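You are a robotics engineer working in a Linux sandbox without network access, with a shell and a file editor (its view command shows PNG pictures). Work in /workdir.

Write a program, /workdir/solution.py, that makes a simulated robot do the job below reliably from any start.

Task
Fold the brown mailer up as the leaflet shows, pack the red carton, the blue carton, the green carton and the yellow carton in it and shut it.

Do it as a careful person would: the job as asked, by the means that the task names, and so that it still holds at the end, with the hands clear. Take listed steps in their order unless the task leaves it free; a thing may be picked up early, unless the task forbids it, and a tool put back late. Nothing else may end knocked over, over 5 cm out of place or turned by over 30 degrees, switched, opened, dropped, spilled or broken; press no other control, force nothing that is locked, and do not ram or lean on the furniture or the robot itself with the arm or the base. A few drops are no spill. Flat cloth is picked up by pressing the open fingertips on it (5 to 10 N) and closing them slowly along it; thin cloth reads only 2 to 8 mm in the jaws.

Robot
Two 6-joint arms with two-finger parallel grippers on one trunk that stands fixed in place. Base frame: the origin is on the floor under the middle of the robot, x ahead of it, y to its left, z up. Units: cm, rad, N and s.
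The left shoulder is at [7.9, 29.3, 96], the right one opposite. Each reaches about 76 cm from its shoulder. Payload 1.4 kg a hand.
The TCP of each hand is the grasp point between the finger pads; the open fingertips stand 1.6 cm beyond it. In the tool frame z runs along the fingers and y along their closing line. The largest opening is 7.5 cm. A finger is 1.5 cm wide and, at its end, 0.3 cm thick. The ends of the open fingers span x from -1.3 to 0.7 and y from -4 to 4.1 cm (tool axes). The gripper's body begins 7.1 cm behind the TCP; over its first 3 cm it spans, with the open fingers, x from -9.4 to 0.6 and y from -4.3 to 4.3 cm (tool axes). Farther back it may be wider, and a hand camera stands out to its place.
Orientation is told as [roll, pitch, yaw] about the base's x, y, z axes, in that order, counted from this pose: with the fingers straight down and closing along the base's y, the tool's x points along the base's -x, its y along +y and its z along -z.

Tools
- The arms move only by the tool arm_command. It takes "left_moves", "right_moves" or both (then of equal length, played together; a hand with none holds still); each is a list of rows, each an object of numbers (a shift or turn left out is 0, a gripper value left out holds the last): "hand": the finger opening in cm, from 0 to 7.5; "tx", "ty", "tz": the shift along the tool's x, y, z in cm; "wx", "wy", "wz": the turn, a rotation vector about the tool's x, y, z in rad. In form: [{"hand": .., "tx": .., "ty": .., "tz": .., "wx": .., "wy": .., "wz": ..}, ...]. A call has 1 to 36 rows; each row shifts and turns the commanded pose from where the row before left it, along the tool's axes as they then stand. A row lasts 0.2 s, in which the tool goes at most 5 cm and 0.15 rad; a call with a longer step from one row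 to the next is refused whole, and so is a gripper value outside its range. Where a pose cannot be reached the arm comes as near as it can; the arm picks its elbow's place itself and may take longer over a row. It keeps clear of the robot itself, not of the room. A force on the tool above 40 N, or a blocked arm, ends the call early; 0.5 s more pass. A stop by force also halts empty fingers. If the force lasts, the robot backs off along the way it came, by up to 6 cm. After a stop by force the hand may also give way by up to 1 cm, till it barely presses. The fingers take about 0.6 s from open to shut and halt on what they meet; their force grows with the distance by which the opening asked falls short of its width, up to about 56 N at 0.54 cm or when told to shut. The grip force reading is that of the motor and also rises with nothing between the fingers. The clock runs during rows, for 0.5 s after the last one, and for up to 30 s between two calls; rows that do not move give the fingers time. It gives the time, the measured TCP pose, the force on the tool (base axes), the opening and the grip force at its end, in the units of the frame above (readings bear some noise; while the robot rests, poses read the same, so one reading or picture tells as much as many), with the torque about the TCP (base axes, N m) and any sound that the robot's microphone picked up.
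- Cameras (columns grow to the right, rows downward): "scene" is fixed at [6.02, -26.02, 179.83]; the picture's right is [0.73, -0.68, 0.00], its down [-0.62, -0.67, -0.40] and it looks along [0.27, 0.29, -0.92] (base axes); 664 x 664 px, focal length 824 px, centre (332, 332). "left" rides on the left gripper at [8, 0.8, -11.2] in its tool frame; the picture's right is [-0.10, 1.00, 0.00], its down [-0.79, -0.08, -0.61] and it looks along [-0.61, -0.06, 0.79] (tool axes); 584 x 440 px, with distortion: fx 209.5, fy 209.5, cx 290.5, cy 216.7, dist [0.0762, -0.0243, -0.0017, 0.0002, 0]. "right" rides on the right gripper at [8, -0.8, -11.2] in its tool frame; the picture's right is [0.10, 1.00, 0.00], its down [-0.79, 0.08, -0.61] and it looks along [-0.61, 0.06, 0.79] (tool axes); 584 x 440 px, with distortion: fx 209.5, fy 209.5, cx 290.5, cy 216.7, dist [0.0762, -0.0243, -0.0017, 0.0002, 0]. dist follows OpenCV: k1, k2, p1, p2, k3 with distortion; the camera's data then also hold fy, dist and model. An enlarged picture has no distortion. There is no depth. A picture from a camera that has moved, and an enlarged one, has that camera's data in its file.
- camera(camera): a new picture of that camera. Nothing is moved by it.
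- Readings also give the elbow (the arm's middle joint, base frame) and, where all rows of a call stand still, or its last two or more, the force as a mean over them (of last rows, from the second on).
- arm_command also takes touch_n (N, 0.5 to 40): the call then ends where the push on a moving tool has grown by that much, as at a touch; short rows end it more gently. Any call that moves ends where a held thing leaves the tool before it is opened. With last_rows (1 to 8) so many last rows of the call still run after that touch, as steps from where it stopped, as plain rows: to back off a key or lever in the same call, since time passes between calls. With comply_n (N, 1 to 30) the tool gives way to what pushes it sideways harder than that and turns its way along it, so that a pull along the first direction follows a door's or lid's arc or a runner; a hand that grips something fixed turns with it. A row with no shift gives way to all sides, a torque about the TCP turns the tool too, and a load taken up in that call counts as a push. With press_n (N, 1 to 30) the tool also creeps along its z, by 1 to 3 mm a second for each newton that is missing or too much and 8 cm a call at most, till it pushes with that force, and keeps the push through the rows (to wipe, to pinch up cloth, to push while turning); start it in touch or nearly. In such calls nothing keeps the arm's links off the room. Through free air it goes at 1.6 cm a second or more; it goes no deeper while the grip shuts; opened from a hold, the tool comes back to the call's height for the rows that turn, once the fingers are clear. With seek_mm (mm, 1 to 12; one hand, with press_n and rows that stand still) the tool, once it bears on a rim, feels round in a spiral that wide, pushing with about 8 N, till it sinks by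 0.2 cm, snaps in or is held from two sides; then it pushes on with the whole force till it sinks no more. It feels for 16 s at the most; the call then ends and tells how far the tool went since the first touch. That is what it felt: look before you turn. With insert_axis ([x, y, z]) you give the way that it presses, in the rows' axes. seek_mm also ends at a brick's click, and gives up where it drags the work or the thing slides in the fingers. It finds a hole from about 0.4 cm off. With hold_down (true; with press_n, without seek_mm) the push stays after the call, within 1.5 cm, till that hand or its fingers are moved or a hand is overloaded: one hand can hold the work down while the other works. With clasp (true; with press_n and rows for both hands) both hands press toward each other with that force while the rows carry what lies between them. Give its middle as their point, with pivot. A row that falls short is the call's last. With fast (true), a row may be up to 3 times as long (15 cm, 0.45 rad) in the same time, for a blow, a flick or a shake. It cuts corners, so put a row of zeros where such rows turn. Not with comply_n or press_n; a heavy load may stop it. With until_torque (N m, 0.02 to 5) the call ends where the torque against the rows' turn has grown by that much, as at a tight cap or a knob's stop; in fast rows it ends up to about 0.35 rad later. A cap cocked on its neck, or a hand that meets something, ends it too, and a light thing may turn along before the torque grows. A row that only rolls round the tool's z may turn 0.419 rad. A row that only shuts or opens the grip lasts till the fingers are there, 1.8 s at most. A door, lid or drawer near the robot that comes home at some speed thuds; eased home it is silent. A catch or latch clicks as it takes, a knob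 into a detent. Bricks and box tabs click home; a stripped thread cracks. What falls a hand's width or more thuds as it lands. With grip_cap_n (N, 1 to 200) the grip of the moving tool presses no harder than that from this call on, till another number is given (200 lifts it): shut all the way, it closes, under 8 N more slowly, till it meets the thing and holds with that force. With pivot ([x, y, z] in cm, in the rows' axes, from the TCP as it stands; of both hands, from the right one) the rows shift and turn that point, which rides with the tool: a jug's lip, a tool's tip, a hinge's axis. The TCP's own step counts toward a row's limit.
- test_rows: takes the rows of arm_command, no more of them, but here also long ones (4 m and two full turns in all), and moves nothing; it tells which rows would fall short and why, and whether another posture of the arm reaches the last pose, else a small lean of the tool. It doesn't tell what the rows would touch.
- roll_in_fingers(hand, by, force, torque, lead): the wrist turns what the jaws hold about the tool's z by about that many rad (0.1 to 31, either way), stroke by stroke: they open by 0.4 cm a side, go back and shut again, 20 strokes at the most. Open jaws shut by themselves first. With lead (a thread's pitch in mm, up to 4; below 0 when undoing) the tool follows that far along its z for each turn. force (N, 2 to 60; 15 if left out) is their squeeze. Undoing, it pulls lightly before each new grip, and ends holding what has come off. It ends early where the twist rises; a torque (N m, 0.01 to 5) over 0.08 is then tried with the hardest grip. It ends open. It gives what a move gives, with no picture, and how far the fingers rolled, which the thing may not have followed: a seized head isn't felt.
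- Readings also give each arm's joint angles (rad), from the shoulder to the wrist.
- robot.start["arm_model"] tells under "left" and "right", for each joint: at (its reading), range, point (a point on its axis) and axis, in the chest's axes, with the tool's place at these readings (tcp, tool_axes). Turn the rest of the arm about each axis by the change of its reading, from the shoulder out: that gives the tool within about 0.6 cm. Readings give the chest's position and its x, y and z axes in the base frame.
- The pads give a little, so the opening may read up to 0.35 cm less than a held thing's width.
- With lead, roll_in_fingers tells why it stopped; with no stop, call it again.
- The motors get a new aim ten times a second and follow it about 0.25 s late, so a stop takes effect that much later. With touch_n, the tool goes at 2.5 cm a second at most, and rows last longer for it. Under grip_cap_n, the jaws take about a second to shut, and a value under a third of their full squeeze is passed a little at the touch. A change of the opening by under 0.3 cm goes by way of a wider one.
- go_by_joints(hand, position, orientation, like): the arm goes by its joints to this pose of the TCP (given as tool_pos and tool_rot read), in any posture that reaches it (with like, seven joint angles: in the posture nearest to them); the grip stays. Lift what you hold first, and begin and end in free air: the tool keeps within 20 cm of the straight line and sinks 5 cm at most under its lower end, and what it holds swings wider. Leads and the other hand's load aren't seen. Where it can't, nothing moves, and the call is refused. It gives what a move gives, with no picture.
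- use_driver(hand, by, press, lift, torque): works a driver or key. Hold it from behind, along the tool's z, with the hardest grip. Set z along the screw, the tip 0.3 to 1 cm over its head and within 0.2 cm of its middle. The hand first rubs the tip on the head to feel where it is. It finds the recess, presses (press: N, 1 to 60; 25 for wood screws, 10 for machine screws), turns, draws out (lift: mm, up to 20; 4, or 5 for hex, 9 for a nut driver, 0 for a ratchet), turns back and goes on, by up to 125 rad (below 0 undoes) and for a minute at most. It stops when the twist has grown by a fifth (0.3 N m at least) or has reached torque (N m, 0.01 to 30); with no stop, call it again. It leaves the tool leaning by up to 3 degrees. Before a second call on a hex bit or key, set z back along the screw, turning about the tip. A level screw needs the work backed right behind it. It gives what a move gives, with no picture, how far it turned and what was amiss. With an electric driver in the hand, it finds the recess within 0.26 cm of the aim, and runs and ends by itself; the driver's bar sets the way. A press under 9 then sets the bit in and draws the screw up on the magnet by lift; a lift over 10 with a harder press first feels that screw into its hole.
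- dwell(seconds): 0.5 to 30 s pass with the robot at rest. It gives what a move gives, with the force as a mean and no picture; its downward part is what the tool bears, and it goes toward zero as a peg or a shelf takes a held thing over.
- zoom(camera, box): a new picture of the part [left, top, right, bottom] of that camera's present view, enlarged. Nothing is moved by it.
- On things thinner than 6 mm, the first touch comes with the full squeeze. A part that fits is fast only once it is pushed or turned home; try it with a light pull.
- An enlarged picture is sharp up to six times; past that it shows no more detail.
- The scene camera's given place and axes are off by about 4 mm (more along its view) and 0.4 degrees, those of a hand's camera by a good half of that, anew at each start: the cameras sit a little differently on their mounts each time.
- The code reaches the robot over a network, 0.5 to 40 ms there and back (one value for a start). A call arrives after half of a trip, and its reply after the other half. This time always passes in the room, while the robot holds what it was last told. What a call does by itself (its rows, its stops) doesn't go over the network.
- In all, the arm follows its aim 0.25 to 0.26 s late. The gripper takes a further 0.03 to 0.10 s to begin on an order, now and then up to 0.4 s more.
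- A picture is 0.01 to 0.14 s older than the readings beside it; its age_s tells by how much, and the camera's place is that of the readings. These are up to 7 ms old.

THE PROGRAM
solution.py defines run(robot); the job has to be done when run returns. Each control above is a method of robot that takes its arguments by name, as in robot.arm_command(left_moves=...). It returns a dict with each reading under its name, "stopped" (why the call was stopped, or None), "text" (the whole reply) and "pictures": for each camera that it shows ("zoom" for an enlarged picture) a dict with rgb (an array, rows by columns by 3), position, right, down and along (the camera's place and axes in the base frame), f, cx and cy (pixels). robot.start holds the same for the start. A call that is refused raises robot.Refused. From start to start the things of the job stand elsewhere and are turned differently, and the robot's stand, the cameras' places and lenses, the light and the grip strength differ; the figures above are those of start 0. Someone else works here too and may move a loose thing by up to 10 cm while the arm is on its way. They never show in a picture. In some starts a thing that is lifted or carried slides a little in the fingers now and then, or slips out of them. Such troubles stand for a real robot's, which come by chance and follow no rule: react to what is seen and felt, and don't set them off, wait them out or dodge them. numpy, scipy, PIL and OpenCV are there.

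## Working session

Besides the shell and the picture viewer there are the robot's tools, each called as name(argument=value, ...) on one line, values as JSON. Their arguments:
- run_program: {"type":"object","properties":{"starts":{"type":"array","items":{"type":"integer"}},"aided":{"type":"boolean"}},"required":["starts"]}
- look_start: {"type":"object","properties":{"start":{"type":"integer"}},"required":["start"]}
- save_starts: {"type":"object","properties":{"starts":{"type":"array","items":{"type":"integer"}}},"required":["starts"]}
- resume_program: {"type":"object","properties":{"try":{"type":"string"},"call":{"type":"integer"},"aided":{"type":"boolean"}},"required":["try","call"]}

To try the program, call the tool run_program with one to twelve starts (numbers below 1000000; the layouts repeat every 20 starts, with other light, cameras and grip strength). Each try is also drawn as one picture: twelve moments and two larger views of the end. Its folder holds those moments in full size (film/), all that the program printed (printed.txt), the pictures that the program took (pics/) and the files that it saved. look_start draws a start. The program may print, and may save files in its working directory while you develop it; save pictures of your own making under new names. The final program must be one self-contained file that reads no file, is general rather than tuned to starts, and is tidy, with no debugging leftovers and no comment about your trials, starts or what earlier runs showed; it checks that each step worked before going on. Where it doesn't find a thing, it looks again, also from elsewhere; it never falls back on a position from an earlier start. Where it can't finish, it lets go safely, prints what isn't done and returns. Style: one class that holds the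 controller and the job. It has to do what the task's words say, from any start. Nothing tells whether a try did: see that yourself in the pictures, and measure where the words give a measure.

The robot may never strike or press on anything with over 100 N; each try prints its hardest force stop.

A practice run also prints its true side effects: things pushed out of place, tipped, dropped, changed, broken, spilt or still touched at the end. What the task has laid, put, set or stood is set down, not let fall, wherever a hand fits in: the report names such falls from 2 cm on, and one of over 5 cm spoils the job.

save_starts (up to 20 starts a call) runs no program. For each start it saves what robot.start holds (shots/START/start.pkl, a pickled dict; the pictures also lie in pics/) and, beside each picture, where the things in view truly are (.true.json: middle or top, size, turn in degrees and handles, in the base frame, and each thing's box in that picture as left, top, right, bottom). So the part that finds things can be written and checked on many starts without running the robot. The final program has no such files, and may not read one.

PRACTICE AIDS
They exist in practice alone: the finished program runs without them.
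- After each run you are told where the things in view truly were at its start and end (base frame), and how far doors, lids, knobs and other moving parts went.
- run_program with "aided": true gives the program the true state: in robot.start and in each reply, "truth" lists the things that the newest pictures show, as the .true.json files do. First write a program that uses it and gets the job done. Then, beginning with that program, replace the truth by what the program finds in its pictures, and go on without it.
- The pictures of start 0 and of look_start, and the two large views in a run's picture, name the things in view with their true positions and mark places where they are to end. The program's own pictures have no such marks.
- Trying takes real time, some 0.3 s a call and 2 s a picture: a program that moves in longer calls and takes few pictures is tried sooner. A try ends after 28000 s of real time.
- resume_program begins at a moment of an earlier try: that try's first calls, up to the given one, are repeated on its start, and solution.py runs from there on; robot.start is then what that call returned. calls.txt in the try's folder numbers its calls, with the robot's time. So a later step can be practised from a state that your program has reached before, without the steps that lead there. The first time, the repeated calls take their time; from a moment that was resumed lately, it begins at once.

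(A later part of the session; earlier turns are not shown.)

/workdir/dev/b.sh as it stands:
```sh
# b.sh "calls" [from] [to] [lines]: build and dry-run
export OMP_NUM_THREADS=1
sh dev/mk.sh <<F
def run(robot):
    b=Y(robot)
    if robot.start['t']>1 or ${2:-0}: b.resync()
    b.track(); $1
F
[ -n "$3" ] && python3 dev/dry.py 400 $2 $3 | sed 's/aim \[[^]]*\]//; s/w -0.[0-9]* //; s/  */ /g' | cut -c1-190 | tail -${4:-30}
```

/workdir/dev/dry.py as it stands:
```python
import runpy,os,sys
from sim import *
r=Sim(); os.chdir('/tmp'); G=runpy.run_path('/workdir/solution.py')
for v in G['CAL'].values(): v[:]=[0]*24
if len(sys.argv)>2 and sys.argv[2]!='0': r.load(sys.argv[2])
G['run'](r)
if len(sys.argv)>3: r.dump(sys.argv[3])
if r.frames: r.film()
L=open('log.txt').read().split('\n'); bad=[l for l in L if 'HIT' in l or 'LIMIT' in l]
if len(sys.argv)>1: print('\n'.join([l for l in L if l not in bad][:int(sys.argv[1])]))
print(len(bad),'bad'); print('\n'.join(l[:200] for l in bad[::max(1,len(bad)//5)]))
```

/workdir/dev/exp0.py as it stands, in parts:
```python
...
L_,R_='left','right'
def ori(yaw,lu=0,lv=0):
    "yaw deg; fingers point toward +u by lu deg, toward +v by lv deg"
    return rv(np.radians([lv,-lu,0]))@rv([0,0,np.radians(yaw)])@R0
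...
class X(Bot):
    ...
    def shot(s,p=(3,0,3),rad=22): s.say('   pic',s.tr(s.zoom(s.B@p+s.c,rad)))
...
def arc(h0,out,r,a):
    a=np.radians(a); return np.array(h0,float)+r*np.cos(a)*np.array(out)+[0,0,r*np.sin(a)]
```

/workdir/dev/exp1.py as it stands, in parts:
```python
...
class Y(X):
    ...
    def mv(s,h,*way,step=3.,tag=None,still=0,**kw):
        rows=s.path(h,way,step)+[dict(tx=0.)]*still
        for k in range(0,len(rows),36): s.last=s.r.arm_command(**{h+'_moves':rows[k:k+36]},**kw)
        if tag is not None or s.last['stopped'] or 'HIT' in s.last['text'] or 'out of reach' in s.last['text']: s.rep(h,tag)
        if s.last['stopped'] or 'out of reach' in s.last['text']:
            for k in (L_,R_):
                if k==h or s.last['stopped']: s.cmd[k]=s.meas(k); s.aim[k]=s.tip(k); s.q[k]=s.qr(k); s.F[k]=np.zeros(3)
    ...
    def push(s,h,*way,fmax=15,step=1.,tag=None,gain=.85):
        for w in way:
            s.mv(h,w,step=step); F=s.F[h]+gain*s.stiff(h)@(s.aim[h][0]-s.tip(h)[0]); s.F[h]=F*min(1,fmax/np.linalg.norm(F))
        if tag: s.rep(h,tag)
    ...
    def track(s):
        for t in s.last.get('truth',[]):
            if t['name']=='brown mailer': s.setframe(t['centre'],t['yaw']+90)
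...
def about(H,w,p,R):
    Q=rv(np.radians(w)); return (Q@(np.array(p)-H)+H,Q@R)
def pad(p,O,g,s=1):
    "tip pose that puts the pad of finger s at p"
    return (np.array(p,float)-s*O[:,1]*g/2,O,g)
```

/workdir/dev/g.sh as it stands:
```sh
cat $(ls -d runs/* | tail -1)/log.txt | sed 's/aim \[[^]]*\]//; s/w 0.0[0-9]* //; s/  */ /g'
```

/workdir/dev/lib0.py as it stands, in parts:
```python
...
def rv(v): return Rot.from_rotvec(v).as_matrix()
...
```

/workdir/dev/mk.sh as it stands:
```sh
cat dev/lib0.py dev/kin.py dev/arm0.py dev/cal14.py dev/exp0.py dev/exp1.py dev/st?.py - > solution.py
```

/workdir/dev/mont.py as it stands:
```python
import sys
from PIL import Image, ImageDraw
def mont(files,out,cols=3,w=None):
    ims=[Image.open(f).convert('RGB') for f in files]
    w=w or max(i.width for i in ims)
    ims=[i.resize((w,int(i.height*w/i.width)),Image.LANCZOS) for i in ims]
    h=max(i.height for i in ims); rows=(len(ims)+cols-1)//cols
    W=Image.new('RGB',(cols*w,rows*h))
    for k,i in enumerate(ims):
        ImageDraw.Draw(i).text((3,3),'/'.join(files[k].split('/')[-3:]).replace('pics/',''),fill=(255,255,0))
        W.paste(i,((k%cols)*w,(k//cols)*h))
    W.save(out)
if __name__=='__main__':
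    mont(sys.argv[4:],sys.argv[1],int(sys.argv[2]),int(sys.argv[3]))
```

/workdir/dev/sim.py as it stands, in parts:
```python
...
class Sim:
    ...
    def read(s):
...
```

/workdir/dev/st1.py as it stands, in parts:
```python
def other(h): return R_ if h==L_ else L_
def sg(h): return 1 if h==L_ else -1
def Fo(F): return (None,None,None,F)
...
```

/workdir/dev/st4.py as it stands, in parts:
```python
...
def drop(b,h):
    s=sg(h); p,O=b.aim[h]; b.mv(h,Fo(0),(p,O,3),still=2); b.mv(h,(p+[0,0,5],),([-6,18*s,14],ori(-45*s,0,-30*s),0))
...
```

```bash
cd /workdir; sh dev/g.sh | grep -v "^ pic" | cut -c1-200; python3 dev/mont.py dev/m.png 4 400 $(ls $(ls -d runs/* | tail -1)/pics/*.png | grep -v /000_ | tail -8)
```

```text
grab 153.4 l at [-5.42 4.32 3.49] F [ 0.8 -3.4 7. ] w 0.25 box[37.2 -0.3 0.2] 0/1 F=80 Lfe=-9 B=72 Lbe=-6 B~66
be 160.9 r at [ 3.44 -5.92 2.97] F [-2.2 -1.4 2.3] box[37.1 -0.3 0.2] 0/0 Rbe=139 F=79 Lfe=-9 B=70 B~71
off 163.2 r at [ 0.97 -14.08 5.85] F [-2.5 0.4 1.6] box[37.1 -0.3 0.2] 0/0 F=79 Lfe=-9 Rbe=70 B=69
fe 171.3 r at [-4.15 -5.71 2.39] F [ 4.1 0.4 -1.9] box[37.2 -0.1 0.2] 1/0 F=79 Lfe=-9 Rbe=70 B=69 Lbe=-6
grab 185.8 r at [-5.77 -4.3 3.33] F [1.7 2.4 7.8] w 0.26 box[36.5 0.2 0.2] 1/0 Rfe=82 F=80 Rbe=70 B=69 Lfe=-9
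be 193.3 l at [3.4 5.99 2.91] F [-2.4 1.5 2.8] box[36.5 0.2 0.2] 1/0 Lbe=140 Rfe=82 F=80 B=66 Lfe=-9 B~65
off 195.7 l at [ 1.04 13.97 5.96] F [-2.5 -0.7 1.3] box[36.5 0.2 0.2] 1/0 Rfe=82 F=80 Lbe=70 Lfe=-9 Rbe=70
fe 203.8 l at [-3.99 5.56 2.54] F [ 2.7 -0.8 -0.9] box[36.7 0. 0.2] -1/0 Lfe=162 Rfe=82 F=80 Lbe=70 Rbe=70 B=65
lifted 211.1 r at [-5.28 -4.31 5.56] F [ 0.4 1.2 -2.6] w 0.26 box[37. 0. 1.5] -1/9 Rfe=82 F=71 Rbe=70 B=65 Lfe=82
down 214.7 r at [-5.93 -4.85 3.29] F [-1.7 -6.6 22.6] w 0.26 box[36.8 -0.6 0.2] -2/0 Li=3 Rfe=81 F=81 Lt=4 Lo=5 Rbe=70 Lfe=82 B=66
o60 217.5 l at [-2.98 13.61 8.42] F [-0. 2. -2.3] box[36.8 -0.6 0.2] -2/0 Li=7 Rfe=81 F=81 Lt=8 Lfe=82 Lo=53 Rbe=70 Lbe=70
o95 219.2 l at [-3.01 7.76 10. ] F [-3.3 2.7 0.8] box[36.8 -0.6 0.2] -1/0 Li=6 Rfe=81 F=81 Lt=7 Lfe=89 Lo=88 Lbe=88 Rbe=70
t120 220.2 l at [-3.19 7.38 9.39] F [0.6 1.2 1.7] box[36.8 -0.6 0.2] -1/0 Li=8 Rfe=81 F=81 Lt=10 Lfe=91 Lo=90 Lbe=90 Rbe=70
a140 221.6 l at [-2.99 7.87 6.8 ] F [-0.4 1.2 3.5] w 4.55 box[36.8 -0.5 0.1] -1/0 Lt=26 Li=12 Rfe=81 Lfe=103 F=80 Lo=92 Lbe=95 Rbe=70
a160 222.7 l at [-2.93 7.03 5.9 ] F [0. 0. 0.1] w 4.98 box[36.8 -0.5 0.1] -1/0 Lt=50 Li=12 Lfe=104 Rfe=81 Lo=92 F=80 Lbe=98 Rbe=70
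a180 223.9 l at [-2.97 6.87 5.07] F [-4.2 3.4 3. ] w 4.99 box[36.8 -0.5 0.1] -1/0 Lt=62 Lfe=105 Li=21 Rfe=81 Lo=92 F=80 Lbe=101 Rbe=70
a195 225.3 l at [-3. 6.82 4.42] F [-3.4 2.3 4.1] w 4.78 box[36.8 -0.5 0.1] -1/0 Lfe=98 Lt=68 Li=31 Lo=91 Rfe=81 F=80 Lbe=102 Rbe=70
a210 226.3 l at [-2.96 6.58 3.89] F [-3.2 2.8 4.2] w 4.35 box[36.8 -0.5 0.1] -1/0 Lfe=96 Lt=63 Li=50 Lo=91 Rfe=81 F=80 Lbe=99 Rbe=70
a225 227.5 l at [-2.9 6.9 3.29] F [0. 0. 3.1] w 4.02 box[36.8 -0.5 0.2] -1/0 Lfe=88 Li=70 Lt=59 Lo=86 Rfe=81 F=80 Lbe=87 Rbe=70
a240 228.6 l at [-2.81 7.36 3.17] F [ 2.8 -2.2 1.7] w 3.14 stopped in row 2 (left hand): the held thing left the tool; the commanded pose is now the measured one box[36.8 -0.5 0.1] -1/0 Lfe=88 Li=88 L
a255 229.5 l at [-2.91 7.5 2.86] F [-1.3 3.5 13.8] w 2.29 box[36.8 -0.5 0.1] -1/0 Lfe=89 Li=102 Lt=50 Lo=88 Rfe=81 F=80 Lbe=88 Rbe=70
1.1 231.2 l at [-2.81 7.98 2.83] F [-1. 2. 15.9] w 1.54 box[36.8 -0.5 0.1] -1/0 Lfe=89 Li=115 Lt=49 Lo=89 Rfe=81 F=80 Lbe=89 Rbe=70
.6 232.3 l at [-2.81 7.98 2.83] F [-1.8 1.1 16.2] w 1.53 box[36.8 -0.5 0.1] -1/0 Lfe=89 Li=114 Lt=49 Lo=89 Rfe=81 F=80 Lbe=89 Rbe=70
down 234.1 l at [-3.15 8.18 2.53] F [ 0.2 -0.1 27.6] w 1.53 box[36.8 -0.5 0.1] -1/0 Lfe=89 Li=114 Lt=49 Lo=89 Rfe=81 F=80 Lbe=89 Rbe=70
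open 236.2 l at [-2.82 7.55 2.51] F [-1.3 -1.6 4.3] w 3.05 box[36.8 -0.5 0.1] -1/0 Lfe=89 Li=107 Lo=89 Lt=41 Rfe=81 F=80 Lbe=89 Rbe=70
```

View /workdir/dev/m.png

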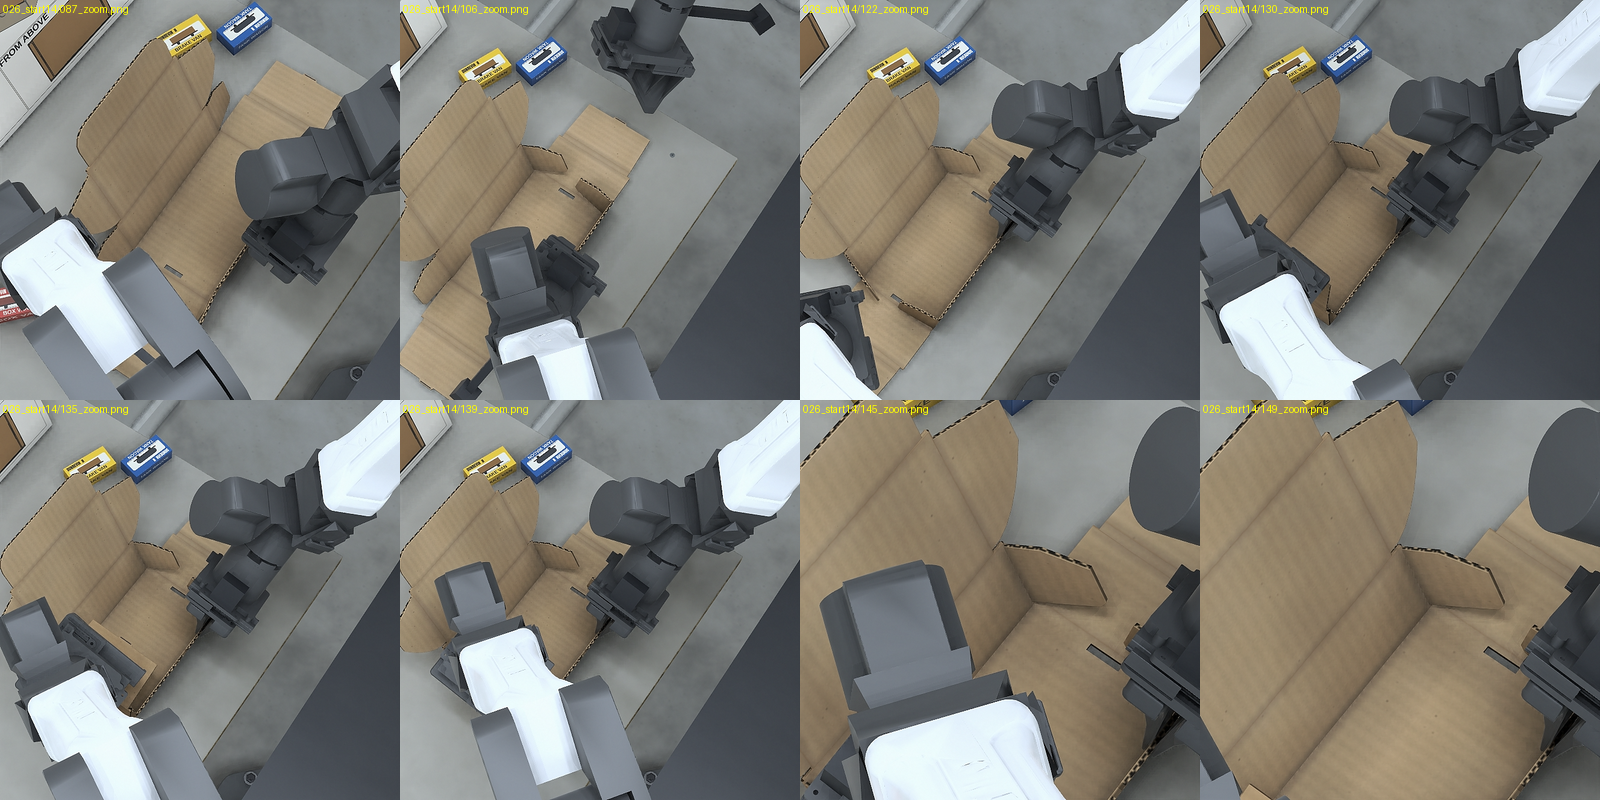

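```bash
cd /workdir; sh dev/g.sh | grep "^ pic" | cut -c1-200; tail -12 runs/026*/calls.txt; ls runs/026*/film
```

```text
 pic box[37.2 -0.1 0.2] 1/0 F=79 Lfe=-9 B=69 Rfe=82 Lbe=-6
 pic box[36.7 0. 0.2] -1/0 Rfe=82 F=80 Rbe=70 B=65 Lfe=82
 pic box[36.8 -0.6 0.2] -1/0 Li=6 Rfe=81 F=81 Lt=7 Lfe=89 Lo=88 Lbe=88 Rbe=70
 pic box[36.8 -0.5 0.1] -1/0 Lt=62 Lfe=105 Li=21 Rfe=81 Lo=92 F=80 Lbe=101 Rbe=70
 pic box[36.8 -0.5 0.2] -1/0 Lfe=88 Li=70 Lt=59 Lo=86 Rfe=81 F=80 Lbe=87 Rbe=70
 pic box[36.8 -0.5 0.1] -1/0 Lfe=89 Li=114 Lt=49 Lo=89 Rfe=81 F=80 Lbe=89 Rbe=70
 pic box[36.8 -0.3 0.2] -1/1 Rfe=81 F=80 Rbe=70 B=66 Lt=34 Li=65 Lfe=82
106 226.3 s arm_command
107 227.5 s arm_command
108 227.6 s zoom
109 228.6 s arm_command
110 229.5 s arm_command
111 231.2 s arm_command
112 232.3 s arm_command
113 232.3 s zoom
114 234.1 s arm_command
115 236.2 s arm_command
116 238.2 s arm_command
117 238.2 s zoom
00_138s.png
01_145s.png
02_153s.png
03_163s.png
04_175s.png
05_185s.png
06_185s.png
07_196s.png
08_207s.png
09_219s.png
10_231s.png
11_238s.png
```

```bash
cd /workdir
cat > dev/st5.py <<'E'
def QS(s,lean,lu): return rv([0,-np.radians(lu),0])@ori(0,0,-lean*s)
def SA(s,u,lu,H,r,a,lean,F):
    n=np.array([0,-s*np.sin(np.radians(a)),np.cos(np.radians(a))]); return (arc([u,H[0]*s,H[1]],[0,s,0],r,a)-.35*n,QS(s,lean,lu),None,n*F)
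def earpose(s,th,a,lean=38,hh=2.6,e=3.):
    p,R=about([5.15,8.5*s,0],[0,0,s*(a-90)],[5.15-e,8.5*s,.15+hh],ori(0,lean,0)); return about([5.15,0,.15],[0,90-th,0],p,R)
def earhold(b,h,th,a):
    s=sg(h); b.track(); p,O=earpose(s,th,a)
    b.mv(h,(p-6*O[:,2],O,3)); b.mv(h,(p,),step=1.5); b.mv(h,(p,O,0),still=3,tag='earpinch')
    b.mv(h,*[earpose(s,t,f) for t,f in zip(np.linspace(th,90,4),np.linspace(a,90,4))],Fo([0,0,-10]),step=.7,tag='earhold')
def side(b,h,u=-1,lu=25):
    o=other(h); s=sg(h); b.track(); G,OG=b.aim[o]
    b.mv(h,([u,24*s,6],QS(s,45,0),0)); p,R=about([0,-8.83*s,0],[5*s,0,0],G,OG)
    b.mv(o,Fo(0),(p+[0,0,1],R),step=1,tag='lifted')
    b.mv(h,([u,22*s,.5],),([u,18.5*s,.5],),step=1.5); b.mv(o,(G,OG),Fo([0,0,-10]),step=1,tag='down'); b.track()
    A=lambda *a,lu=lu:SA(s,u,lu,*a)
    b.mv(h,*[A((8.83,.15),9.5,a,l,1.5,lu=lu*a/60) for a,l in ((20,45),(40,45),(60,40))],step=1,tag='o60')
    b.mv(h,*[A((8.83,.15),9.5,a,l,1.5) for a,l in ((78,30),(95,25))],step=1,tag='o95'); b.shot()
    b.mv(h,A((8.83,5.65),4.2,120,30,2.5),step=.7,tag='t120')
    for a in (140,160,180,195,210,225,240,255):
        l=np.interp(a,[140,180,250],[45,25,0]); p,R,_,F=A((8.83,5.65),4.2,a,l,2.5) if a<=180 else A((8.2,5.65),3.6,a,l,2.5); g=(9.1-p[1]*s)/np.cos(np.radians(l))
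        b.mv(h,(*pad(p,R,g,-s),F*[1,0,1]),step=.7,tag='a%d'%a)
        if a in (180,225): b.shot()
    b.mv(h,([u,8.5*s,2.2],R,1.1,0),still=2,tag='1.1'); b.mv(h,(None,None,.6),still=2,tag='.6'); b.mv(h,Fo([0,0,-15]),still=2,tag='down')
    b.mv(h,Fo(0),(None,None,3),still=2,tag='open'); b.mv(h,([u-3,8.5*s,9],),([-6,18*s,14],),tag='off'); b.shot()
def stage5(b): drop(b,R_); earhold(b,R_,65,70); b.shot(); side(b,L_)
E
grep -B2 -A2 "20[5-9]\.. s" runs/026*/calls.txt; sh dev/b.sh "stage4(b)" 3 4 1;  sh dev/b.sh "stage5(b)" 4 5 45 | grep -v pic
```

```text
89 199.6 s arm_command
90 203.8 s arm_command
91 207.3 s arm_command
92 207.4 s zoom
93 209.3 s arm_command
94 211.1 s arm_command
95 213.0 s arm_command
None 7.8 l at [-0.69 16.83 8.22] F [-1.1 0.5 -2.6] ["sound HIT [('l_rail', 'p_Lw_0')]"] box[41.1 0.1 0.2] 6/0 F=72 B=75 Lfe=-9 Lbe=-6 Rfe=-9 Rbe=-16
earpinch 10.3 r at [ 3.82 -9.49 3.78] F [-0.4 -0.4 1.5] w 0.17 box[35.9 -1.5 0.9] 2/7 F=72 B=69 Lfe=78 Lbe=70 Rfe=69 Rbe=71
earhold 13.4 r at [ 1.11 -8.76 2.1 ] F [-0.2 -0.3 5.7] w 0.17 box[35.4 -1.4 0.1] -2/0 F=72 B=91 Lid=-8 Lfe=78 Lbe=70 Rfe=69 Rbe=87 Rw=-2
lifted 16.8 r at [ 2.89 -8.73 3.65] F [ 2.4 2.3 -2.7] w 0.17 box[37. -0.9 1.7] -8/8 F=72 B=77 Lfe=78 Lbe=70 Rfe=69 Rbe=81
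down 20.2 r at [ 2.2 -8.44 2.23] F [0.7 0.3 6. ] w 0.18 box[35.1 -1.2 0.2] -1/0 F=72 B=79 Lfe=78 Lbe=70 Rfe=69 Rbe=87
o60 22.9 l at [-1.11 13.43 8.58] F [ 6.9 1.8 -2. ] box[34.4 -1.5 0.2] 0/0 F=72 B=86 Lid=-3 Lfe=78 Lbe=70 Rfe=69 Rbe=88
o95 24.6 l at [-0.97 7.75 10.01] F [-5.2 4.5 0.8] box[34.4 -1.6 0.2] 0/0 F=72 B=86 Lid=-2 Lfe=78 Lbe=70 Rfe=69 Rbe=89
t120 25.5 l at [-1.13 6.69 9.68] F [-0.6 -0.9 4.5] box[34.3 -1.6 0.2] 0/0 F=72 B=86 Lid=-2 Lfe=78 Lbe=70 Rfe=69 Rbe=89
a140 26.8 l at [-0.45 7.86 6.71] F [-0.2 -1.3 4.8] w 4.61 box[34.3 -1.6 0.2] 0/0 F=72 B=86 Lid=-2 Lfe=78 Lbe=70 Rfe=69 Rbe=89
a160 27.9 l at [-0.82 7.49 5.58] F [-0.2 1.6 -4.7] w 5.0 box[34.4 -1.6 0.2] 0/0 F=72 B=86 Lid=-2 Lfe=78 Lbe=70 Rfe=69 Rbe=89
a180 29.0 l at [-0.96 7.3 4.73] F [-4.1 4. 2.2] w 4.93 box[34.5 -1.6 0.2] 0/0 F=72 B=87 Lid=-3 Lfe=78 Lbe=70 Rfe=69 Rbe=88
a195 29.9 l at [-1.11 7.21 4.06] F [-4.7 4.7 2. ] w 4.74 box[34.5 -1.5 0.2] 0/0 F=72 B=86 Lid=-2 Lfe=78 Lbe=70 Rfe=69 Rbe=88
a210 30.8 l at [-1.16 7.27 3.47] F [-4.4 5.2 1.9] w 4.33 box[34.5 -1.5 0.2] 0/0 F=72 B=86 Lid=-2 Lfe=78 Lbe=70 Rfe=69 Rbe=88
a225 31.7 l at [-1.18 7.39 2.96] F [-4.1 5.4 1.9] w 3.74 box[34.4 -1.6 0.2] 0/0 F=72 B=86 Lid=-2 Lfe=78 Lbe=70 Rfe=69 Rbe=88
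a240 32.6 l at [-1.15 7.62 2.56] F [-3.9 5.7 1.8] w 3.01 box[34.4 -1.6 0.2] 0/0 F=72 B=86 Lid=-2 Lfe=78 Lbe=69 Rfe=69 Rbe=89
a255 33.3 l at [-1.08 7.94 2.25] F [-3.8 5.8 1.8] w 2.17 box[34.3 -1.6 0.2] 0/0 F=72 B=86 Lid=-2 Lfe=78 Lbe=69 Rfe=69 Rbe=89
1.1 34.4 l at [-1.11 8.44 2.16] F [ 3.8 -5.2 -1.7] w 1.1 box[34.3 -1.6 0.2] 0/0 F=72 B=86 Lid=-2 Lfe=78 Lbe=69 Rfe=69 Rbe=89
.6 35.5 l at [-1.05 8.43 2.17] F [ 3.6 -4.8 -1.6] w 0.6 box[34.3 -1.6 0.2] 0/0 F=72 B=86 Lid=-2 Lfe=77 Lbe=70 Rfe=69 Rbe=89
down 37.2 l at [-2.65 9.26 1.38] F [ 0.9 -1.4 3.1] w 0.63 box[34.1 -1.6 0.2] 1/0 F=68 B=86 Lid=-2 Lfe=72 Lbe=70 Rfe=69 Rbe=89
open 39.1 l at [-1.37 8.6 1.99] F [-0.7 0.2 -3. ] w 3.0 box[34.3 -1.7 0.2] 0/0 F=72 B=86 Lid=-1 Lfe=78 Lbe=70 Rfe=69 Rbe=89
off 41.0 l at [-5.7 17.91 14.09] F [ 4.5 -5.7 0.4] w 3.0 box[34.3 -1.6 0.2] 0/0 F=72 B=86 Lid=-1 Lfe=78 Lbe=70 Rfe=69 Rbe=89

0 bad
```

```bash
cd /workdir; python3 - <<'E'
s=open('dev/st5.py').read()
i=s.index("def side("); j=s.index("    b.mv(h,*[A((8.83,.15),9.5,a,l,1.5) for a,l in ((78")
s=s[:i]+'''def lift(b,h,u=-3):
    o=other(h); s=sg(h); b.track(); G,OG=b.aim[o]
    b.mv(h,([u,24*s,6],QS(s,45,0),0)); p,R=about(G,[3*s,0,0],G,OG)
    b.mv(o,Fo(0),(p+[.3,0,2.2],R),step=1,tag='lifted')
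    b.mv(h,([u,22*s,.5],),([u,18.5*s,.5],),step=1.5); b.mv(o,(G,OG),Fo([0,0,-10]),step=1,tag='down'); b.track()
    b.mv(h,*[SA(s,u,12,(8.83,.15),9.5,a,l,1.5) for a,l in ((20,45),(40,45),(60,40),(30,45))],step=1,tag='o60')
def side(b,h,u=-1,lu=25):
    o=other(h); s=sg(h); b.track()
    A=lambda *a,lu=lu:SA(s,u,lu,*a)
    b.mv(h,*[A((8.83,.15),9.5,a,l,1.5,lu=lu*a/60) for a,l in ((40,45),(60,40))],step=1,tag='o60')
'''+s[j:]
s=s.replace("def stage5(b): drop","def stage5(b): lift(b,L_); drop")
open('dev/st5.py','w').write(s)
E
sh dev/b.sh "stage5(b)" 4 5 45 | grep -v pic | cut -c1-150 | tail -16
```

```text
a140 30.1 l at [-0.71 8.12 6.46] F [-0.7 2.2 5.4] w 4.61 box[33.3 -5.3 0.2] 12/0 F=72 B=85 Lid=-3 Lfe=91 Lbe=90 Lo=90 Lt=12 Li=8 Rfe=69 Rbe=102
a160 31.2 l at [-0.85 7.11 5.97] F [-1. 2.9 0.5] w 5.01 box[33.2 -5.6 0.2] 13/0 F=72 B=84 Lid=-4 Lfe=93 Lbe=90 Lo=90 Lt=45 Li=7 Rfe=69 Rbe=103
a180 32.3 l at [-0.05 6.85 5.38] F [-4.3 8.4 8.2] w 4.92 box[33.5 -6. 0.2] 11/0 F=73 B=82 Lid=-4 Lfe=94 Lbe=89 Lo=88 Lt=74 Li=8 Rfe=69 Rbe=103
a195 33.2 l at [0.71 6.69 5.08] F [-4.2 11.6 11.8] w 4.73 box[33.8 -6.2 0.1] 9/0 F=74 B=80 Lid=-2 Lfe=93 Lbe=88 Lo=87 Lt=78 Li=26 Rfe=69 Rbe=103
a210 34.1 l at [1.46 6.66 4.78] F [-5.1 14. 13.1] w 4.3 box[33.9 -6.3 0.1] 8/0 F=75 B=79 Lid=-2 Lfe=88 Lbe=88 Lo=86 Lt=74 Li=51 Rfe=69 Rbe=102
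a225 35.0 l at [1.03 7.15 3.81] F [-0.9 7.3 6. ] w 3.8 box[34. -6. 0.2] 8/0 F=76 B=78 Lid=-3 Lfe=88 Lbe=88 Lo=88 Lt=71 Li=93 Lw=-1 Rfe=69 Rbe=101
a240 35.9 l at [1.28 7.26 3.59] F [-0.9 8.5 9.9] w 3.11 box[34.2 -5.7 0.1] 6/0 F=76 B=76 Lid=-6 Lfe=88 Lbe=88 Lo=88 Lt=73 Li=100 Lw=17 Rfe=69 Rbe=100
a255 36.6 l at [-0.68 7.56 2.42] F [-2.5 3.5 2. ] w 2.18 box[34.4 -3.7 0.2] 4/0 F=77 B=79 Lfe=89 Lbe=89 Lo=88 Lt=68 Li=93 Lw=8 Rfe=69 Rbe=92
1.1 37.7 l at [-1. 8.36 2.18] F [ 1.8 -3.1 -1.3] w 1.12 box[34.6 -3.3 0.2] 1/0 F=78 B=83 Lfe=89 Lbe=89 Lo=89 Lt=71 Li=105 Lw=8 Rfe=69 Rbe=89
.6 38.8 l at [-1.04 8.56 2.23] F [-0.7 0.6 1.5] w 0.83 box[34.5 -3.2 0.2] 1/0 F=79 B=85 Lfe=89 Lbe=89 Lo=90 Lt=58 Li=121 Lw=8 Rfe=69 Rbe=88
down 40.5 l at [-1.12 8.47 2.05] F [ 2.4 -2.2 11.1] w 0.85 box[34.5 -3.3 0.2] 1/0 F=79 B=86 Lid=-1 Lfe=89 Lbe=89 Lo=90 Lt=61 Li=118 Lw=7 Rfe=69 Rbe=88
open 42.4 l at [-0.96 8.32 2.17] F [ 0.4 -0.2 -1.8] w 3.01 box[35.1 -2.8 0.2] -3/0 F=75 B=86 Lid=-2 Lfe=88 Lbe=89 Lo=88 Lt=59 Li=95 Lw=8 Rfe=69 Rbe=84
off 44.3 l at [-5.72 17.87 14.09] F [ 3.6 -6.3 0.4] w 3.0 box[34.4 -3.4 0.2] 1/0 F=72 B=86 Lid=-1 Lfe=78 Lbe=82 Lo=43 Lt=38 Li=63 Lw=8 Rfe=69 Rbe=89

0 bad
```

resume_program(try="026_start14", call=92, aided=true)

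```text
start 14: the program ran to its end; ended at 255 s after 34 calls; force stops 0; side effects: mailer right back ear is still touched; picture: runs/027_start14/film.png
truly, at the start (base frame, cm): brown mailer middle [33.5, 0.3, 74.1], turned -83.0 degrees; red carton middle [50.5, 20.3, 75.0], turned -134.0 degrees; brown mailer inside top [33.9, 0.3, 74.3], turned -83.0 degrees; blue carton middle [49.8, -21.6, 75.0], turned 89.0 degrees; green carton middle [58.0, 20.4, 75.0], turned 83.0 degrees; yellow carton middle [55.6, -16.1, 75.0], turned -110.0 degrees; brown mailer right inner wall middle [35.6, -17.3, 74.1], turned to -0.0 degrees (shut 90.0, open 0.0); brown mailer left inner wall middle [31.3, 17.8, 74.1], turned to -0.0 degrees (shut 90.0, open 0.0); brown mailer right wall top middle [35.3, -14.3, 74.1], turned to -0.0 degrees (shut 90.0, open 0.0); brown mailer right front ear middle [27.1, -11.3, 74.1], turned to -0.0 degrees (shut 90.0, open 0.0); brown mailer left wall top middle [31.7, 14.8, 74.1], turned to -0.0 degrees (shut 90.0, open 0.0); brown mailer right outer wall middle [34.9, -11.3, 74.1], turned to -0.0 degrees (shut 90.0, open 0.0)
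truly, at the end (base frame, cm): brown mailer middle [36.2, -2.4, 74.2], turned -86.0 degrees; red carton middle [50.9, 20.4, 75.0], turned -131.0 degrees; brown mailer inside top [36.6, -2.4, 74.3], turned -86.0 degrees; blue carton middle [50.5, -21.6, 75.0], turned 76.0 degrees; green carton middle [58.0, 20.4, 75.0], turned 83.0 degrees; yellow carton middle [55.6, -16.1, 75.0], turned -110.0 degrees; brown mailer right back ear middle [40.0, -10.4, 77.0], turned to 95.6 degrees (shut 90.0, open 0.0); brown mailer right front ear middle [33.5, -11.4, 77.1], turned to 81.8 degrees (shut 90.0, open 0.0); brown mailer right outer wall middle [37.0, -14.0, 74.2], turned to 0.7 degrees (shut 90.0, open 0.0); brown mailer right wall top middle [37.3, -17.1, 74.2], turned to -0.3 degrees (shut 90.0, open 0.0); brown mailer right lid wing middle [42.9, -11.7, 84.7], turned to 0.2 degrees (shut 90.0, open 0.0); brown mailer back wall middle [41.6, -2.0, 76.9], turned to 84.8 degrees (shut 90.0, open 0.0); brown mailer front wall middle [30.7, -2.8, 76.9], turned to 81.5 degrees (shut 90.0, open 0.0); brown mailer right inner wall middle [37.5, -20.0, 74.2], turned to 0.4 degrees (shut 90.0, open 0.0); brown mailer lid middle [42.2, -2.0, 84.7], turned to 1.0 degrees (shut 90.0, open 0.0); brown mailer left wall top middle [35.4, 9.9, 78.8], turned to 38.9 degrees (shut 90.0, open 0.0)
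truly, parts that move: brown mailer right inner wall turns from 90 (shut) to 0 (open) degrees: -0 at the start, -0 to 0.5 on the way, 0.4 at the end; brown mailer left inner wall turns from 90 (shut) to 0 (open) degrees: -0 at the start, -0 to 110 on the way, 94.1 at the end; brown mailer right wall top turns from 90 (shut) to 0 (open) degrees: -0 at the start, -0.4 to -0 on the way, -0.3 at the end; brown mailer right front ear turns from 90 (shut) to 0 (open) degrees: -0 at the start, -0 to 82 on the way, 81.8 at the end; brown mailer left wall top turns from 90 (shut) to 0 (open) degrees: -0 at the start, -0.6 to 72.5 on the way, 38.9 at the end; brown mailer right outer wall turns from 90 (shut) to 0 (open) degrees: -0 at the start, -0 to 1.7 on the way, 0.7 at the end; brown mailer left outer wall turns from 90 (shut) to 0 (open) degrees: -0 at the start, -0 to 90.5 on the way, 88.2 at the end; brown mailer left back ear turns from 90 (shut) to 0 (open) degrees: -6.5 at the start, -6.5 to 140.1 on the way, 89.2 at the end
```

```bash
cd /workdir; sh dev/g.sh | cut -c1-230; python3 dev/mont.py dev/m.png 3 400 $(ls $(ls -d runs/* | tail -1)/pics/*.png | grep -v /000_ | tail -5)
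```

```text
lifted 212.2 r at [-5.08 -4.41 5.76] F [ 2. 2.4 -2. ] w 0.24 box[37.2 -0.2 1.6] -1/11 Rfe=82 F=70 Rbe=70 B=65 Lfe=82
down 215.9 r at [-5.73 -4.71 3.37] F [-0.6 -0.8 12.7] w 0.24 box[36.8 -0.6 0.2] -2/0 Li=3 Rfe=81 F=80 Lt=3 Lo=6 Rbe=70 Lfe=82 B=66
o60 219.7 l at [-3.01 17.07 4.95] F [-2.5 -0.3 1.5] box[36.9 -0.6 0.2] -2/0 Li=3 Rfe=81 F=80 Lt=3 Lo=35 Lfe=82 Rbe=70 Lbe=70
earpinch 228.6 r at [ 3.78 -9.58 3.78] F [ 0.4 -0.2 2.4] w 0.2 box[36.8 -1.6 1. ] 2/9 Rbe=71 Li=2 Rfe=81 Lt=2 Lo=29 Lfe=82
earhold 231.7 r at [ 1.77 -8.5 2.51] F [ 2. -0.2 8.8] w 0.2 box[36.9 -1.4 0.2] 0/0 Rbe=89 Li=2 Rfe=81 Lt=3 Lo=31 B=84
 pic box[36.9 -1.4 0.2] 0/0 Rbe=89 Li=2 Rfe=81 Lt=3 Lo=31 B=84
o60 233.7 l at [-1.5 13.56 8.28] F [ 2.4 2.2 -1.9] box[37.1 -1.5 0.3] -2/1 Rbe=88 Li=5 Rfe=81 Lt=6 Lo=57 Lfe=82
o95 235.4 l at [-0.99 7.89 10.08] F [-1.9 3.2 0.4] box[36.9 -1.5 0.2] -1/0 Rbe=89 Li=6 Rfe=81 Lt=7 Lfe=90 Lo=90
 pic box[36.9 -1.5 0.2] -1/0 Rbe=89 Li=6 Rfe=81 Lt=7 Lfe=90 Lo=90
t120 236.5 l at [-1.34 7.36 9.3 ] F [-0.4 1.5 2.2] box[36.1 -2. 0.2] 5/0 Li=7 Rbe=94 Rfe=81 Lt=9 Lo=90 Lfe=90 Lbe=90
a140 237.9 l at [-0.79 7.78 6.72] F [-1.2 1.6 3.9] w 4.65 box[35.7 -2.4 0.2] 8/0 Rbe=97 Lt=28 Li=12 Rfe=81 Lo=90 Lbe=90 Lfe=90
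a160 239.0 l at [-0.74 7.04 5.96] F [0.2 0.1 0.9] w 4.97 box[35.7 -2.5 0.1] 8/0 Lt=52 Rbe=97 Li=12 Rfe=81 Lo=90 Lbe=90 Lfe=90
a180 240.2 l at [-0.8 6.88 5.08] F [-4.3 4.1 5.5] w 4.98 box[35.7 -2.5 0.1] 8/0 Lt=64 Rbe=97 Li=25 Lo=90 Lbe=89 Rfe=81 Lfe=90
 pic box[35.7 -2.5 0.1] 8/0 Lt=64 Rbe=97 Li=25 Lo=90 Lbe=89 Rfe=81 Lfe=90
a195 242.1 l at [-0.39 7.11 4.5 ] F [ 0.1 -0.8 1.1] w 5.07 stopped in row 2 (left hand): the held thing left the tool; the commanded pose is now the measured one box[36. -2.5 0.1] 6/0 Lt=67 Rbe=96 Li=40 Lo=90 Lbe=89 Rfe=81 Lfe=89
a210 243.0 l at [-0.34 7.29 3.89] F [-2.1 6.2 6.8] w 4.37 box[36.2 -2.6 0.1] 4/0 Lt=72 Rbe=95 Lo=90 Li=59 Lbe=89 Rfe=81 Lfe=89 Lw=6
a225 244.0 l at [-0.08 7.47 3.75] F [ 2.4 -1.6 0.2] w 3.77 stopped in row 2 (left hand): the held thing left the tool; the commanded pose is now the measured one box[36.4 -2.6 0.2] 3/0 Lt=70 Lo=89 Rbe=94 Li=72 Lbe=89 Lfe=89 Rfe=81
 pic box[36.4 -2.6 0.2] 3/0 Lt=70 Lo=89 Rbe=94 Li=72 Lbe=89 Lfe=89 Rfe=81
a240 245.7 l at [-0.61 7.1 3. ] F [-1.8 1.2 2.2] w 3.0 box[36.6 -2.5 0.1] 2/0 Lt=68 Li=82 Lo=87 Rbe=93 Lfe=88 Lbe=89 Rfe=81
a255 246.9 l at [-0.73 7.16 2.59] F [-1.6 0.8 2.5] w 2.22 box[36.6 -2.4 0.1] 2/0 Li=88 Lo=88 Lt=71 Rbe=93 Lfe=89 Lbe=89 Rfe=81
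1.1 248.1 l at [-0.57 7.6 2.59] F [ 1. -1.7 0. ] w 1.42 stopped in row 3 (left hand): the held thing left the tool; the commanded pose is now the measured one box[36.6 -2.4 0.2] 2/0 Li=104 Lo=89 Lt=68 Rbe=93 Lfe=89 Lbe=89 Rfe=81
.6 249.2 l at [-0.55 7.71 2.57] F [0.2 0. 1.2] w 0.92 box[36.6 -2.4 0.2] 2/0 Li=110 Lo=89 Lt=70 Rbe=93 Lfe=89 Lbe=89 Rfe=81
down 251.0 l at [-0.88 7.89 2.38] F [ 1.2 -1.6 10.1] w 0.92 box[36.6 -2.4 0.2] 2/0 Li=110 Lo=89 Lt=70 Rbe=93 Lfe=89 Lbe=89 Rfe=81
open 253.1 l at [-0.4 7.55 2.72] F [ 1.7 -1.4 0.6] w 3.02 box[36.7 -2.3 0.2] 1/0 Li=94 Lo=88 Lt=62 Rbe=92 Lfe=89 Lbe=89 Rfe=81
off 255.1 l at [-5.57 17.9 13.79] F [ 1.9 -1.4 -0.1] w 3.02 box[36.2 -2.4 0.2] 4/0 Rbe=95 Rfe=81 B=84 F=81 B~91 Lt=38
 pic box[36.2 -2.4 0.2] 4/0 Rbe=95 Rfe=81 B=84 F=81 B~91 Lt=38
```

```bash
cd /workdir; python3 - <<'E'
s=open('dev/st5.py').read()
i=s.index("def side(")
s=s[:i]+'''def side(b,h,u=1.5,lu=40):
    o=other(h); s=sg(h); b.track()
    A=lambda *a,lu=lu:SA(s,u,lu,*a)
    b.mv(h,*[A((8.83,.15),9.5,a,l,1.5,lu=lu*a/60) for a,l in ((40,45),(60,40))],step=1,tag='o60')
    b.mv(h,*[A((8.83,.15),9.5,a,l,1.5) for a,l in ((78,30),(95,25))],step=1,tag='o95'); b.shot()
    b.mv(h,A((8.83,5.65),4.2,120,30,2.5),step=.7,tag='t120')
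    for a,r,f in ((140,4,2.5),(160,3,3.5),(180,2,6),(200,2,9),(210,2.5,5),(225,3,3),(240,3.6,2.5),(255,3.6,2.5)):
        l=np.interp(a,[140,180,250],[45,25,0]); p,R,_,F=A((8.83,5.65),r,a,l,f) if a<=200 else A((8.2,5.65),r,a,l,f); g=(9.3-p[1]*s)/np.cos(np.radians(l))
        for k in range(2):
            b.mv(h,(*pad(p,R,g,-s),F*[1,0,1]),step=.7,tag='a%d'%a)
            if not b.last['stopped']: break
        if a in (200,): b.shot()
    b.mv(h,([u,8.5*s,2.2],R,1.1,0),still=2,tag='1.1'); b.mv(h,([u,8.5*s,2.2],R,.6),still=2,tag='.6'); b.mv(h,(None,None,1.1),([3,8.5*s,1.5],QS(s,0,48)),step=.7,tag='lean'); b.shot()
    b.mv(h,([3,8.5*s,.6],),Fo([0,0,-8]),step=.5,still=2,tag='down'); b.mv(h,(None,None,.6),still=2,tag='.6')
    b.mv(h,Fo(0),(None,None,3),still=2,tag='open'); b.mv(h,([u-3,8.5*s,9],),([-6,18*s,14],),tag='off'); b.shot()
def stage5(b): b.mv(R_,earpose(-1,94,90),Fo([0,0,-10]),tag='hold'); side(b,L_)
'''
open('dev/st5.py','w').write(s)
E
sh dev/b.sh "stage5(b)"; grep "23[12]\.. s" runs/027*/calls.txt
```

```text
105 231.7 s arm_command
106 231.8 s zoom
```

resume_program(try="027_start14", call=106, aided=true)

```text
start 14: the program ran to its end; ended at 260 s after 25 calls; force stops 0; side effects: mailer right back ear is still touched; mailer right front ear is still touched; picture: runs/028_start14/film.png
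truly, at the start (base frame, cm): brown mailer middle [33.5, 0.3, 74.1], turned -83.0 degrees; red carton middle [50.5, 20.3, 75.0], turned -134.0 degrees; brown mailer inside top [33.9, 0.3, 74.3], turned -83.0 degrees; blue carton middle [49.8, -21.6, 75.0], turned 89.0 degrees; green carton middle [58.0, 20.4, 75.0], turned 83.0 degrees; yellow carton middle [55.6, -16.1, 75.0], turned -110.0 degrees; brown mailer right inner wall middle [35.6, -17.3, 74.1], turned to -0.0 degrees (shut 90.0, open 0.0); brown mailer left inner wall middle [31.3, 17.8, 74.1], turned to -0.0 degrees (shut 90.0, open 0.0); brown mailer right wall top middle [35.3, -14.3, 74.1], turned to -0.0 degrees (shut 90.0, open 0.0); brown mailer right front ear middle [27.1, -11.3, 74.1], turned to -0.0 degrees (shut 90.0, open 0.0); brown mailer left wall top middle [31.7, 14.8, 74.1], turned to -0.0 degrees (shut 90.0, open 0.0); brown mailer right outer wall middle [34.9, -11.3, 74.1], turned to -0.0 degrees (shut 90.0, open 0.0)
truly, at the end (base frame, cm): brown mailer middle [37.0, -1.4, 74.2], turned -92.0 degrees; red carton middle [50.9, 20.4, 75.0], turned -131.0 degrees; brown mailer inside top [37.4, -1.4, 74.4], turned -92.0 degrees; blue carton middle [50.5, -21.6, 75.0], turned 76.0 degrees; green carton middle [58.0, 20.4, 75.0], turned 83.0 degrees; yellow carton middle [55.6, -16.1, 75.0], turned -110.0 degrees; brown mailer right back ear middle [39.7, -10.0, 76.8], turned to 89.0 degrees (shut 90.0, open 0.0); brown mailer right front ear middle [33.3, -10.1, 77.1], turned to 81.9 degrees (shut 90.0, open 0.0); brown mailer right outer wall middle [36.6, -13.0, 74.2], turned to 1.0 degrees (shut 90.0, open 0.0); brown mailer right wall top middle [36.5, -16.1, 74.2],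 turned to -0.3 degrees (shut 90.0, open 0.0); brown mailer right lid wing middle [42.1, -11.4, 84.7], turned to 0.2 degrees (shut 90.0, open 0.0); brown mailer right inner wall middle [36.4, -19.1, 74.2], turned to 0.4 degrees (shut 90.0, open 0.0); brown mailer back wall middle [42.2, -1.6, 77.0], turned to 88.4 degrees (shut 90.0, open 0.0); brown mailer front wall middle [31.4, -1.2, 76.9], turned to 81.3 degrees (shut 90.0, open 0.0); brown mailer lid middle [42.5, -1.7, 84.7], turned to -0.4 degrees (shut 90.0, open 0.0); brown mailer left wall top middle [37.4, 10.8, 79.0], turned to 41.0 degrees (shut 90.0, open 0.0)
truly, parts that move: brown mailer right inner wall turns from 90 (shut) to 0 (open) degrees: -0 at the start, -0 to 0.4 on the way, 0.4 at the end; brown mailer left inner wall turns from 90 (shut) to 0 (open) degrees: -0 at the start, -0 to 111.7 on the way, 89.4 at the end; brown mailer right wall top turns from 90 (shut) to 0 (open) degrees: -0 at the start, -0.4 to -0 on the way, -0.3 at the end; brown mailer right front ear turns from 90 (shut) to 0 (open) degrees: -0 at the start, -0 to 82 on the way, 81.9 at the end; brown mailer left wall top turns from 90 (shut) to 0 (open) degrees: -0 at the start, -0.3 to 78 on the way, 41 at the end; brown mailer right outer wall turns from 90 (shut) to 0 (open) degrees: -0 at the start, -0 to 1.7 on the way, 1 at the end; brown mailer front wall turns from 90 (shut) to 0 (open) degrees: 80.7 at the start, 70 to 81.3 on the way, 81.3 at the end; brown mailer right back ear turns from 90 (shut) to 0 (open) degrees: 70 at the start, 70 to 89.6 on the way, 89 at the end
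```

```bash
cd /workdir; sh dev/g.sh | sed 's/the commanded pose is now the measured one//; s/Rfe=8. //' | cut -c1-230; python3 dev/mont.py dev/m.png 4 400 $(ls $(ls -d runs/* | tail -1)/pics/*.png | grep -v /000_ | tail -4)
```

```text
hold 234.6 r at [ 1.41 -8.62 2.23] F [-0.9 0.8 10.9] w 0.19 box[36.7 -1.5 0.2] -1/0 Rbe=89 Li=2 Lt=3 Lo=31 B=88
o60 237.0 l at [ 0.89 13.57 8.12] F [ 3. 1.8 -2.7] box[37.2 -1.6 0.2] -4/0 Li=4 Rbe=87 Lt=5 Lo=57 Lfe=82
o95 238.8 l at [1.47 7.86 9.99] F [-2.9 3.3 0.5] box[37.2 -1.6 0.2] -4/0 Li=7 Rbe=87 Lt=8 Lo=90 Lfe=90
 pic box[37.2 -1.6 0.2] -4/0 Li=7 Rbe=87 Lt=8 Lo=90 Lfe=90
t120 239.8 l at [1.28 7.44 9.08] F [1.3 2.3 3.9] box[37.2 -1.6 0.2] -4/0 Li=11 Rbe=87 Lt=14 Lo=90 Lfe=90 Lbe=90
a140 241.1 l at [2.28 8.03 6.72] F [-2.8 0.6 3.1] w 4.65 box[36.9 -1.8 0.1] -2/0 Lt=39 Rbe=89 Li=11 Lo=90 Lbe=90 Lfe=90
a160 242.3 l at [2.08 7.49 6.22] F [ 1.7 -1.4 1.4] w 3.86 box[36.9 -1.8 0.1] -2/0 Lt=57 Rbe=89 Li=10 Lo=90 Lbe=89 Lfe=89
a180 243.4 l at [1.8 7.82 5.59] F [2.4 0.2 3.6] w 2.77 box[36.9 -1.8 0.1] -2/0 Lt=65 Rbe=89 Li=24 Lo=90 Lbe=89 Lfe=89
a200 244.9 l at [1.27 7.96 4.85] F [-0.5 -0.7 6.2] w 2.58 box[36.9 -1.8 0.1] -2/0 Lt=67 Rbe=89 Li=52 Lo=89 Lbe=89 Lfe=89
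 pic box[36.9 -1.8 0.1] -2/0 Lt=67 Rbe=89 Li=52 Lo=89 Lbe=89 Lfe=89
a210 245.8 l at [1.09 7.59 4.14] F [-2.3 1.9 3.9] w 3.62 box[36.9 -1.8 0.1] -2/0 Lt=67 Li=58 Rbe=89 Lo=89 Lbe=89 Lfe=89
a225 247.0 l at [1.32 7.33 3.56] F [-2.7 2.9 3.3] w 3.65 box[36.9 -1.8 0.1] -2/0 Lt=74 Li=57 Lo=88 Rbe=89 Lbe=89 Lfe=89
a240 247.9 l at [1.6 7.35 2.83] F [-3.1 1.3 2.7] w 3.19 box[36.9 -1.8 0.1] -2/0 Li=66 Lt=78 Lo=88 Rbe=89 Lbe=89 Lfe=90
a255 249.2 l at [1.69 7.74 2.5 ] F [-1.4 2.7 3.4] w 2.38 box[36.9 -1.8 0.1] -2/0 Li=82 Lo=88 Lt=75 Rbe=89 Lbe=89 Lfe=89
1.1 250.3 l at [1.82 8.39 2.48] F [0.1 0. 0.6] w 1.46 stopped in row 3 (left hand): the held thing left the tool;  box[37. -1.8 0.1] -2/0 Li=105 Lo=89 Lt=67 Rbe=89 Lbe=89 Lfe=89 Rfe=81
.6 251.4 l at [1.83 8.5 2.43] F [ 0.6 -1.9 4.4] w 0.86 box[37. -1.8 0.1] -2/0 Li=110 Lo=90 Lt=69 Rbe=89 Lbe=89 Lfe=89 Rfe=81
lean 252.8 l at [2.42 8.54 1.16] F [ 0.2 -0.5 0.7] w 1.09 box[37.1 -1.7 0.2] -2/0 Lo=89 Li=111 Lbe=89 Rbe=88 Lt=66 Lfe=89
 pic box[37.1 -1.7 0.2] -3/0 Lo=89 Li=111 Lbe=89 Rbe=88 Lt=66 Lfe=89
down 254.6 l at [2.7 8.62 0.65] F [-4.5 2.1 22.1] w 1.1 box[37.2 -1.7 0.1] -3/0 Lo=90 Li=108 Lbe=90 Rbe=88 Lt=69 Lfe=90
.6 255.9 l at [2.7 8.67 0.64] F [-2.7 1.5 22.6] w 0.89 box[37.2 -1.7 0.2] -3/0 Lo=90 Li=108 Lbe=89 Rbe=88 Lt=71 Lfe=89
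open 257.6 l at [3.34 8.17 1.03] F [-2.3 -0.8 8.4] w 2.96 box[37.4 -1.4 0.2] -5/0 Li=89 Lo=88 Lbe=89 Rbe=86 Lt=70 Lfe=89
off 259.8 l at [-5.39 17.57 14.46] F [ 0.8 -1.5 0.9] w 2.96 box[37. -1.4 0.2] -2/1 Rbe=89 B=88 F=81 B~85 Lt=41
 pic box[37. -1.4 0.2] -2/1 Rbe=89 B=88 F=81 B~85 Lt=41
```

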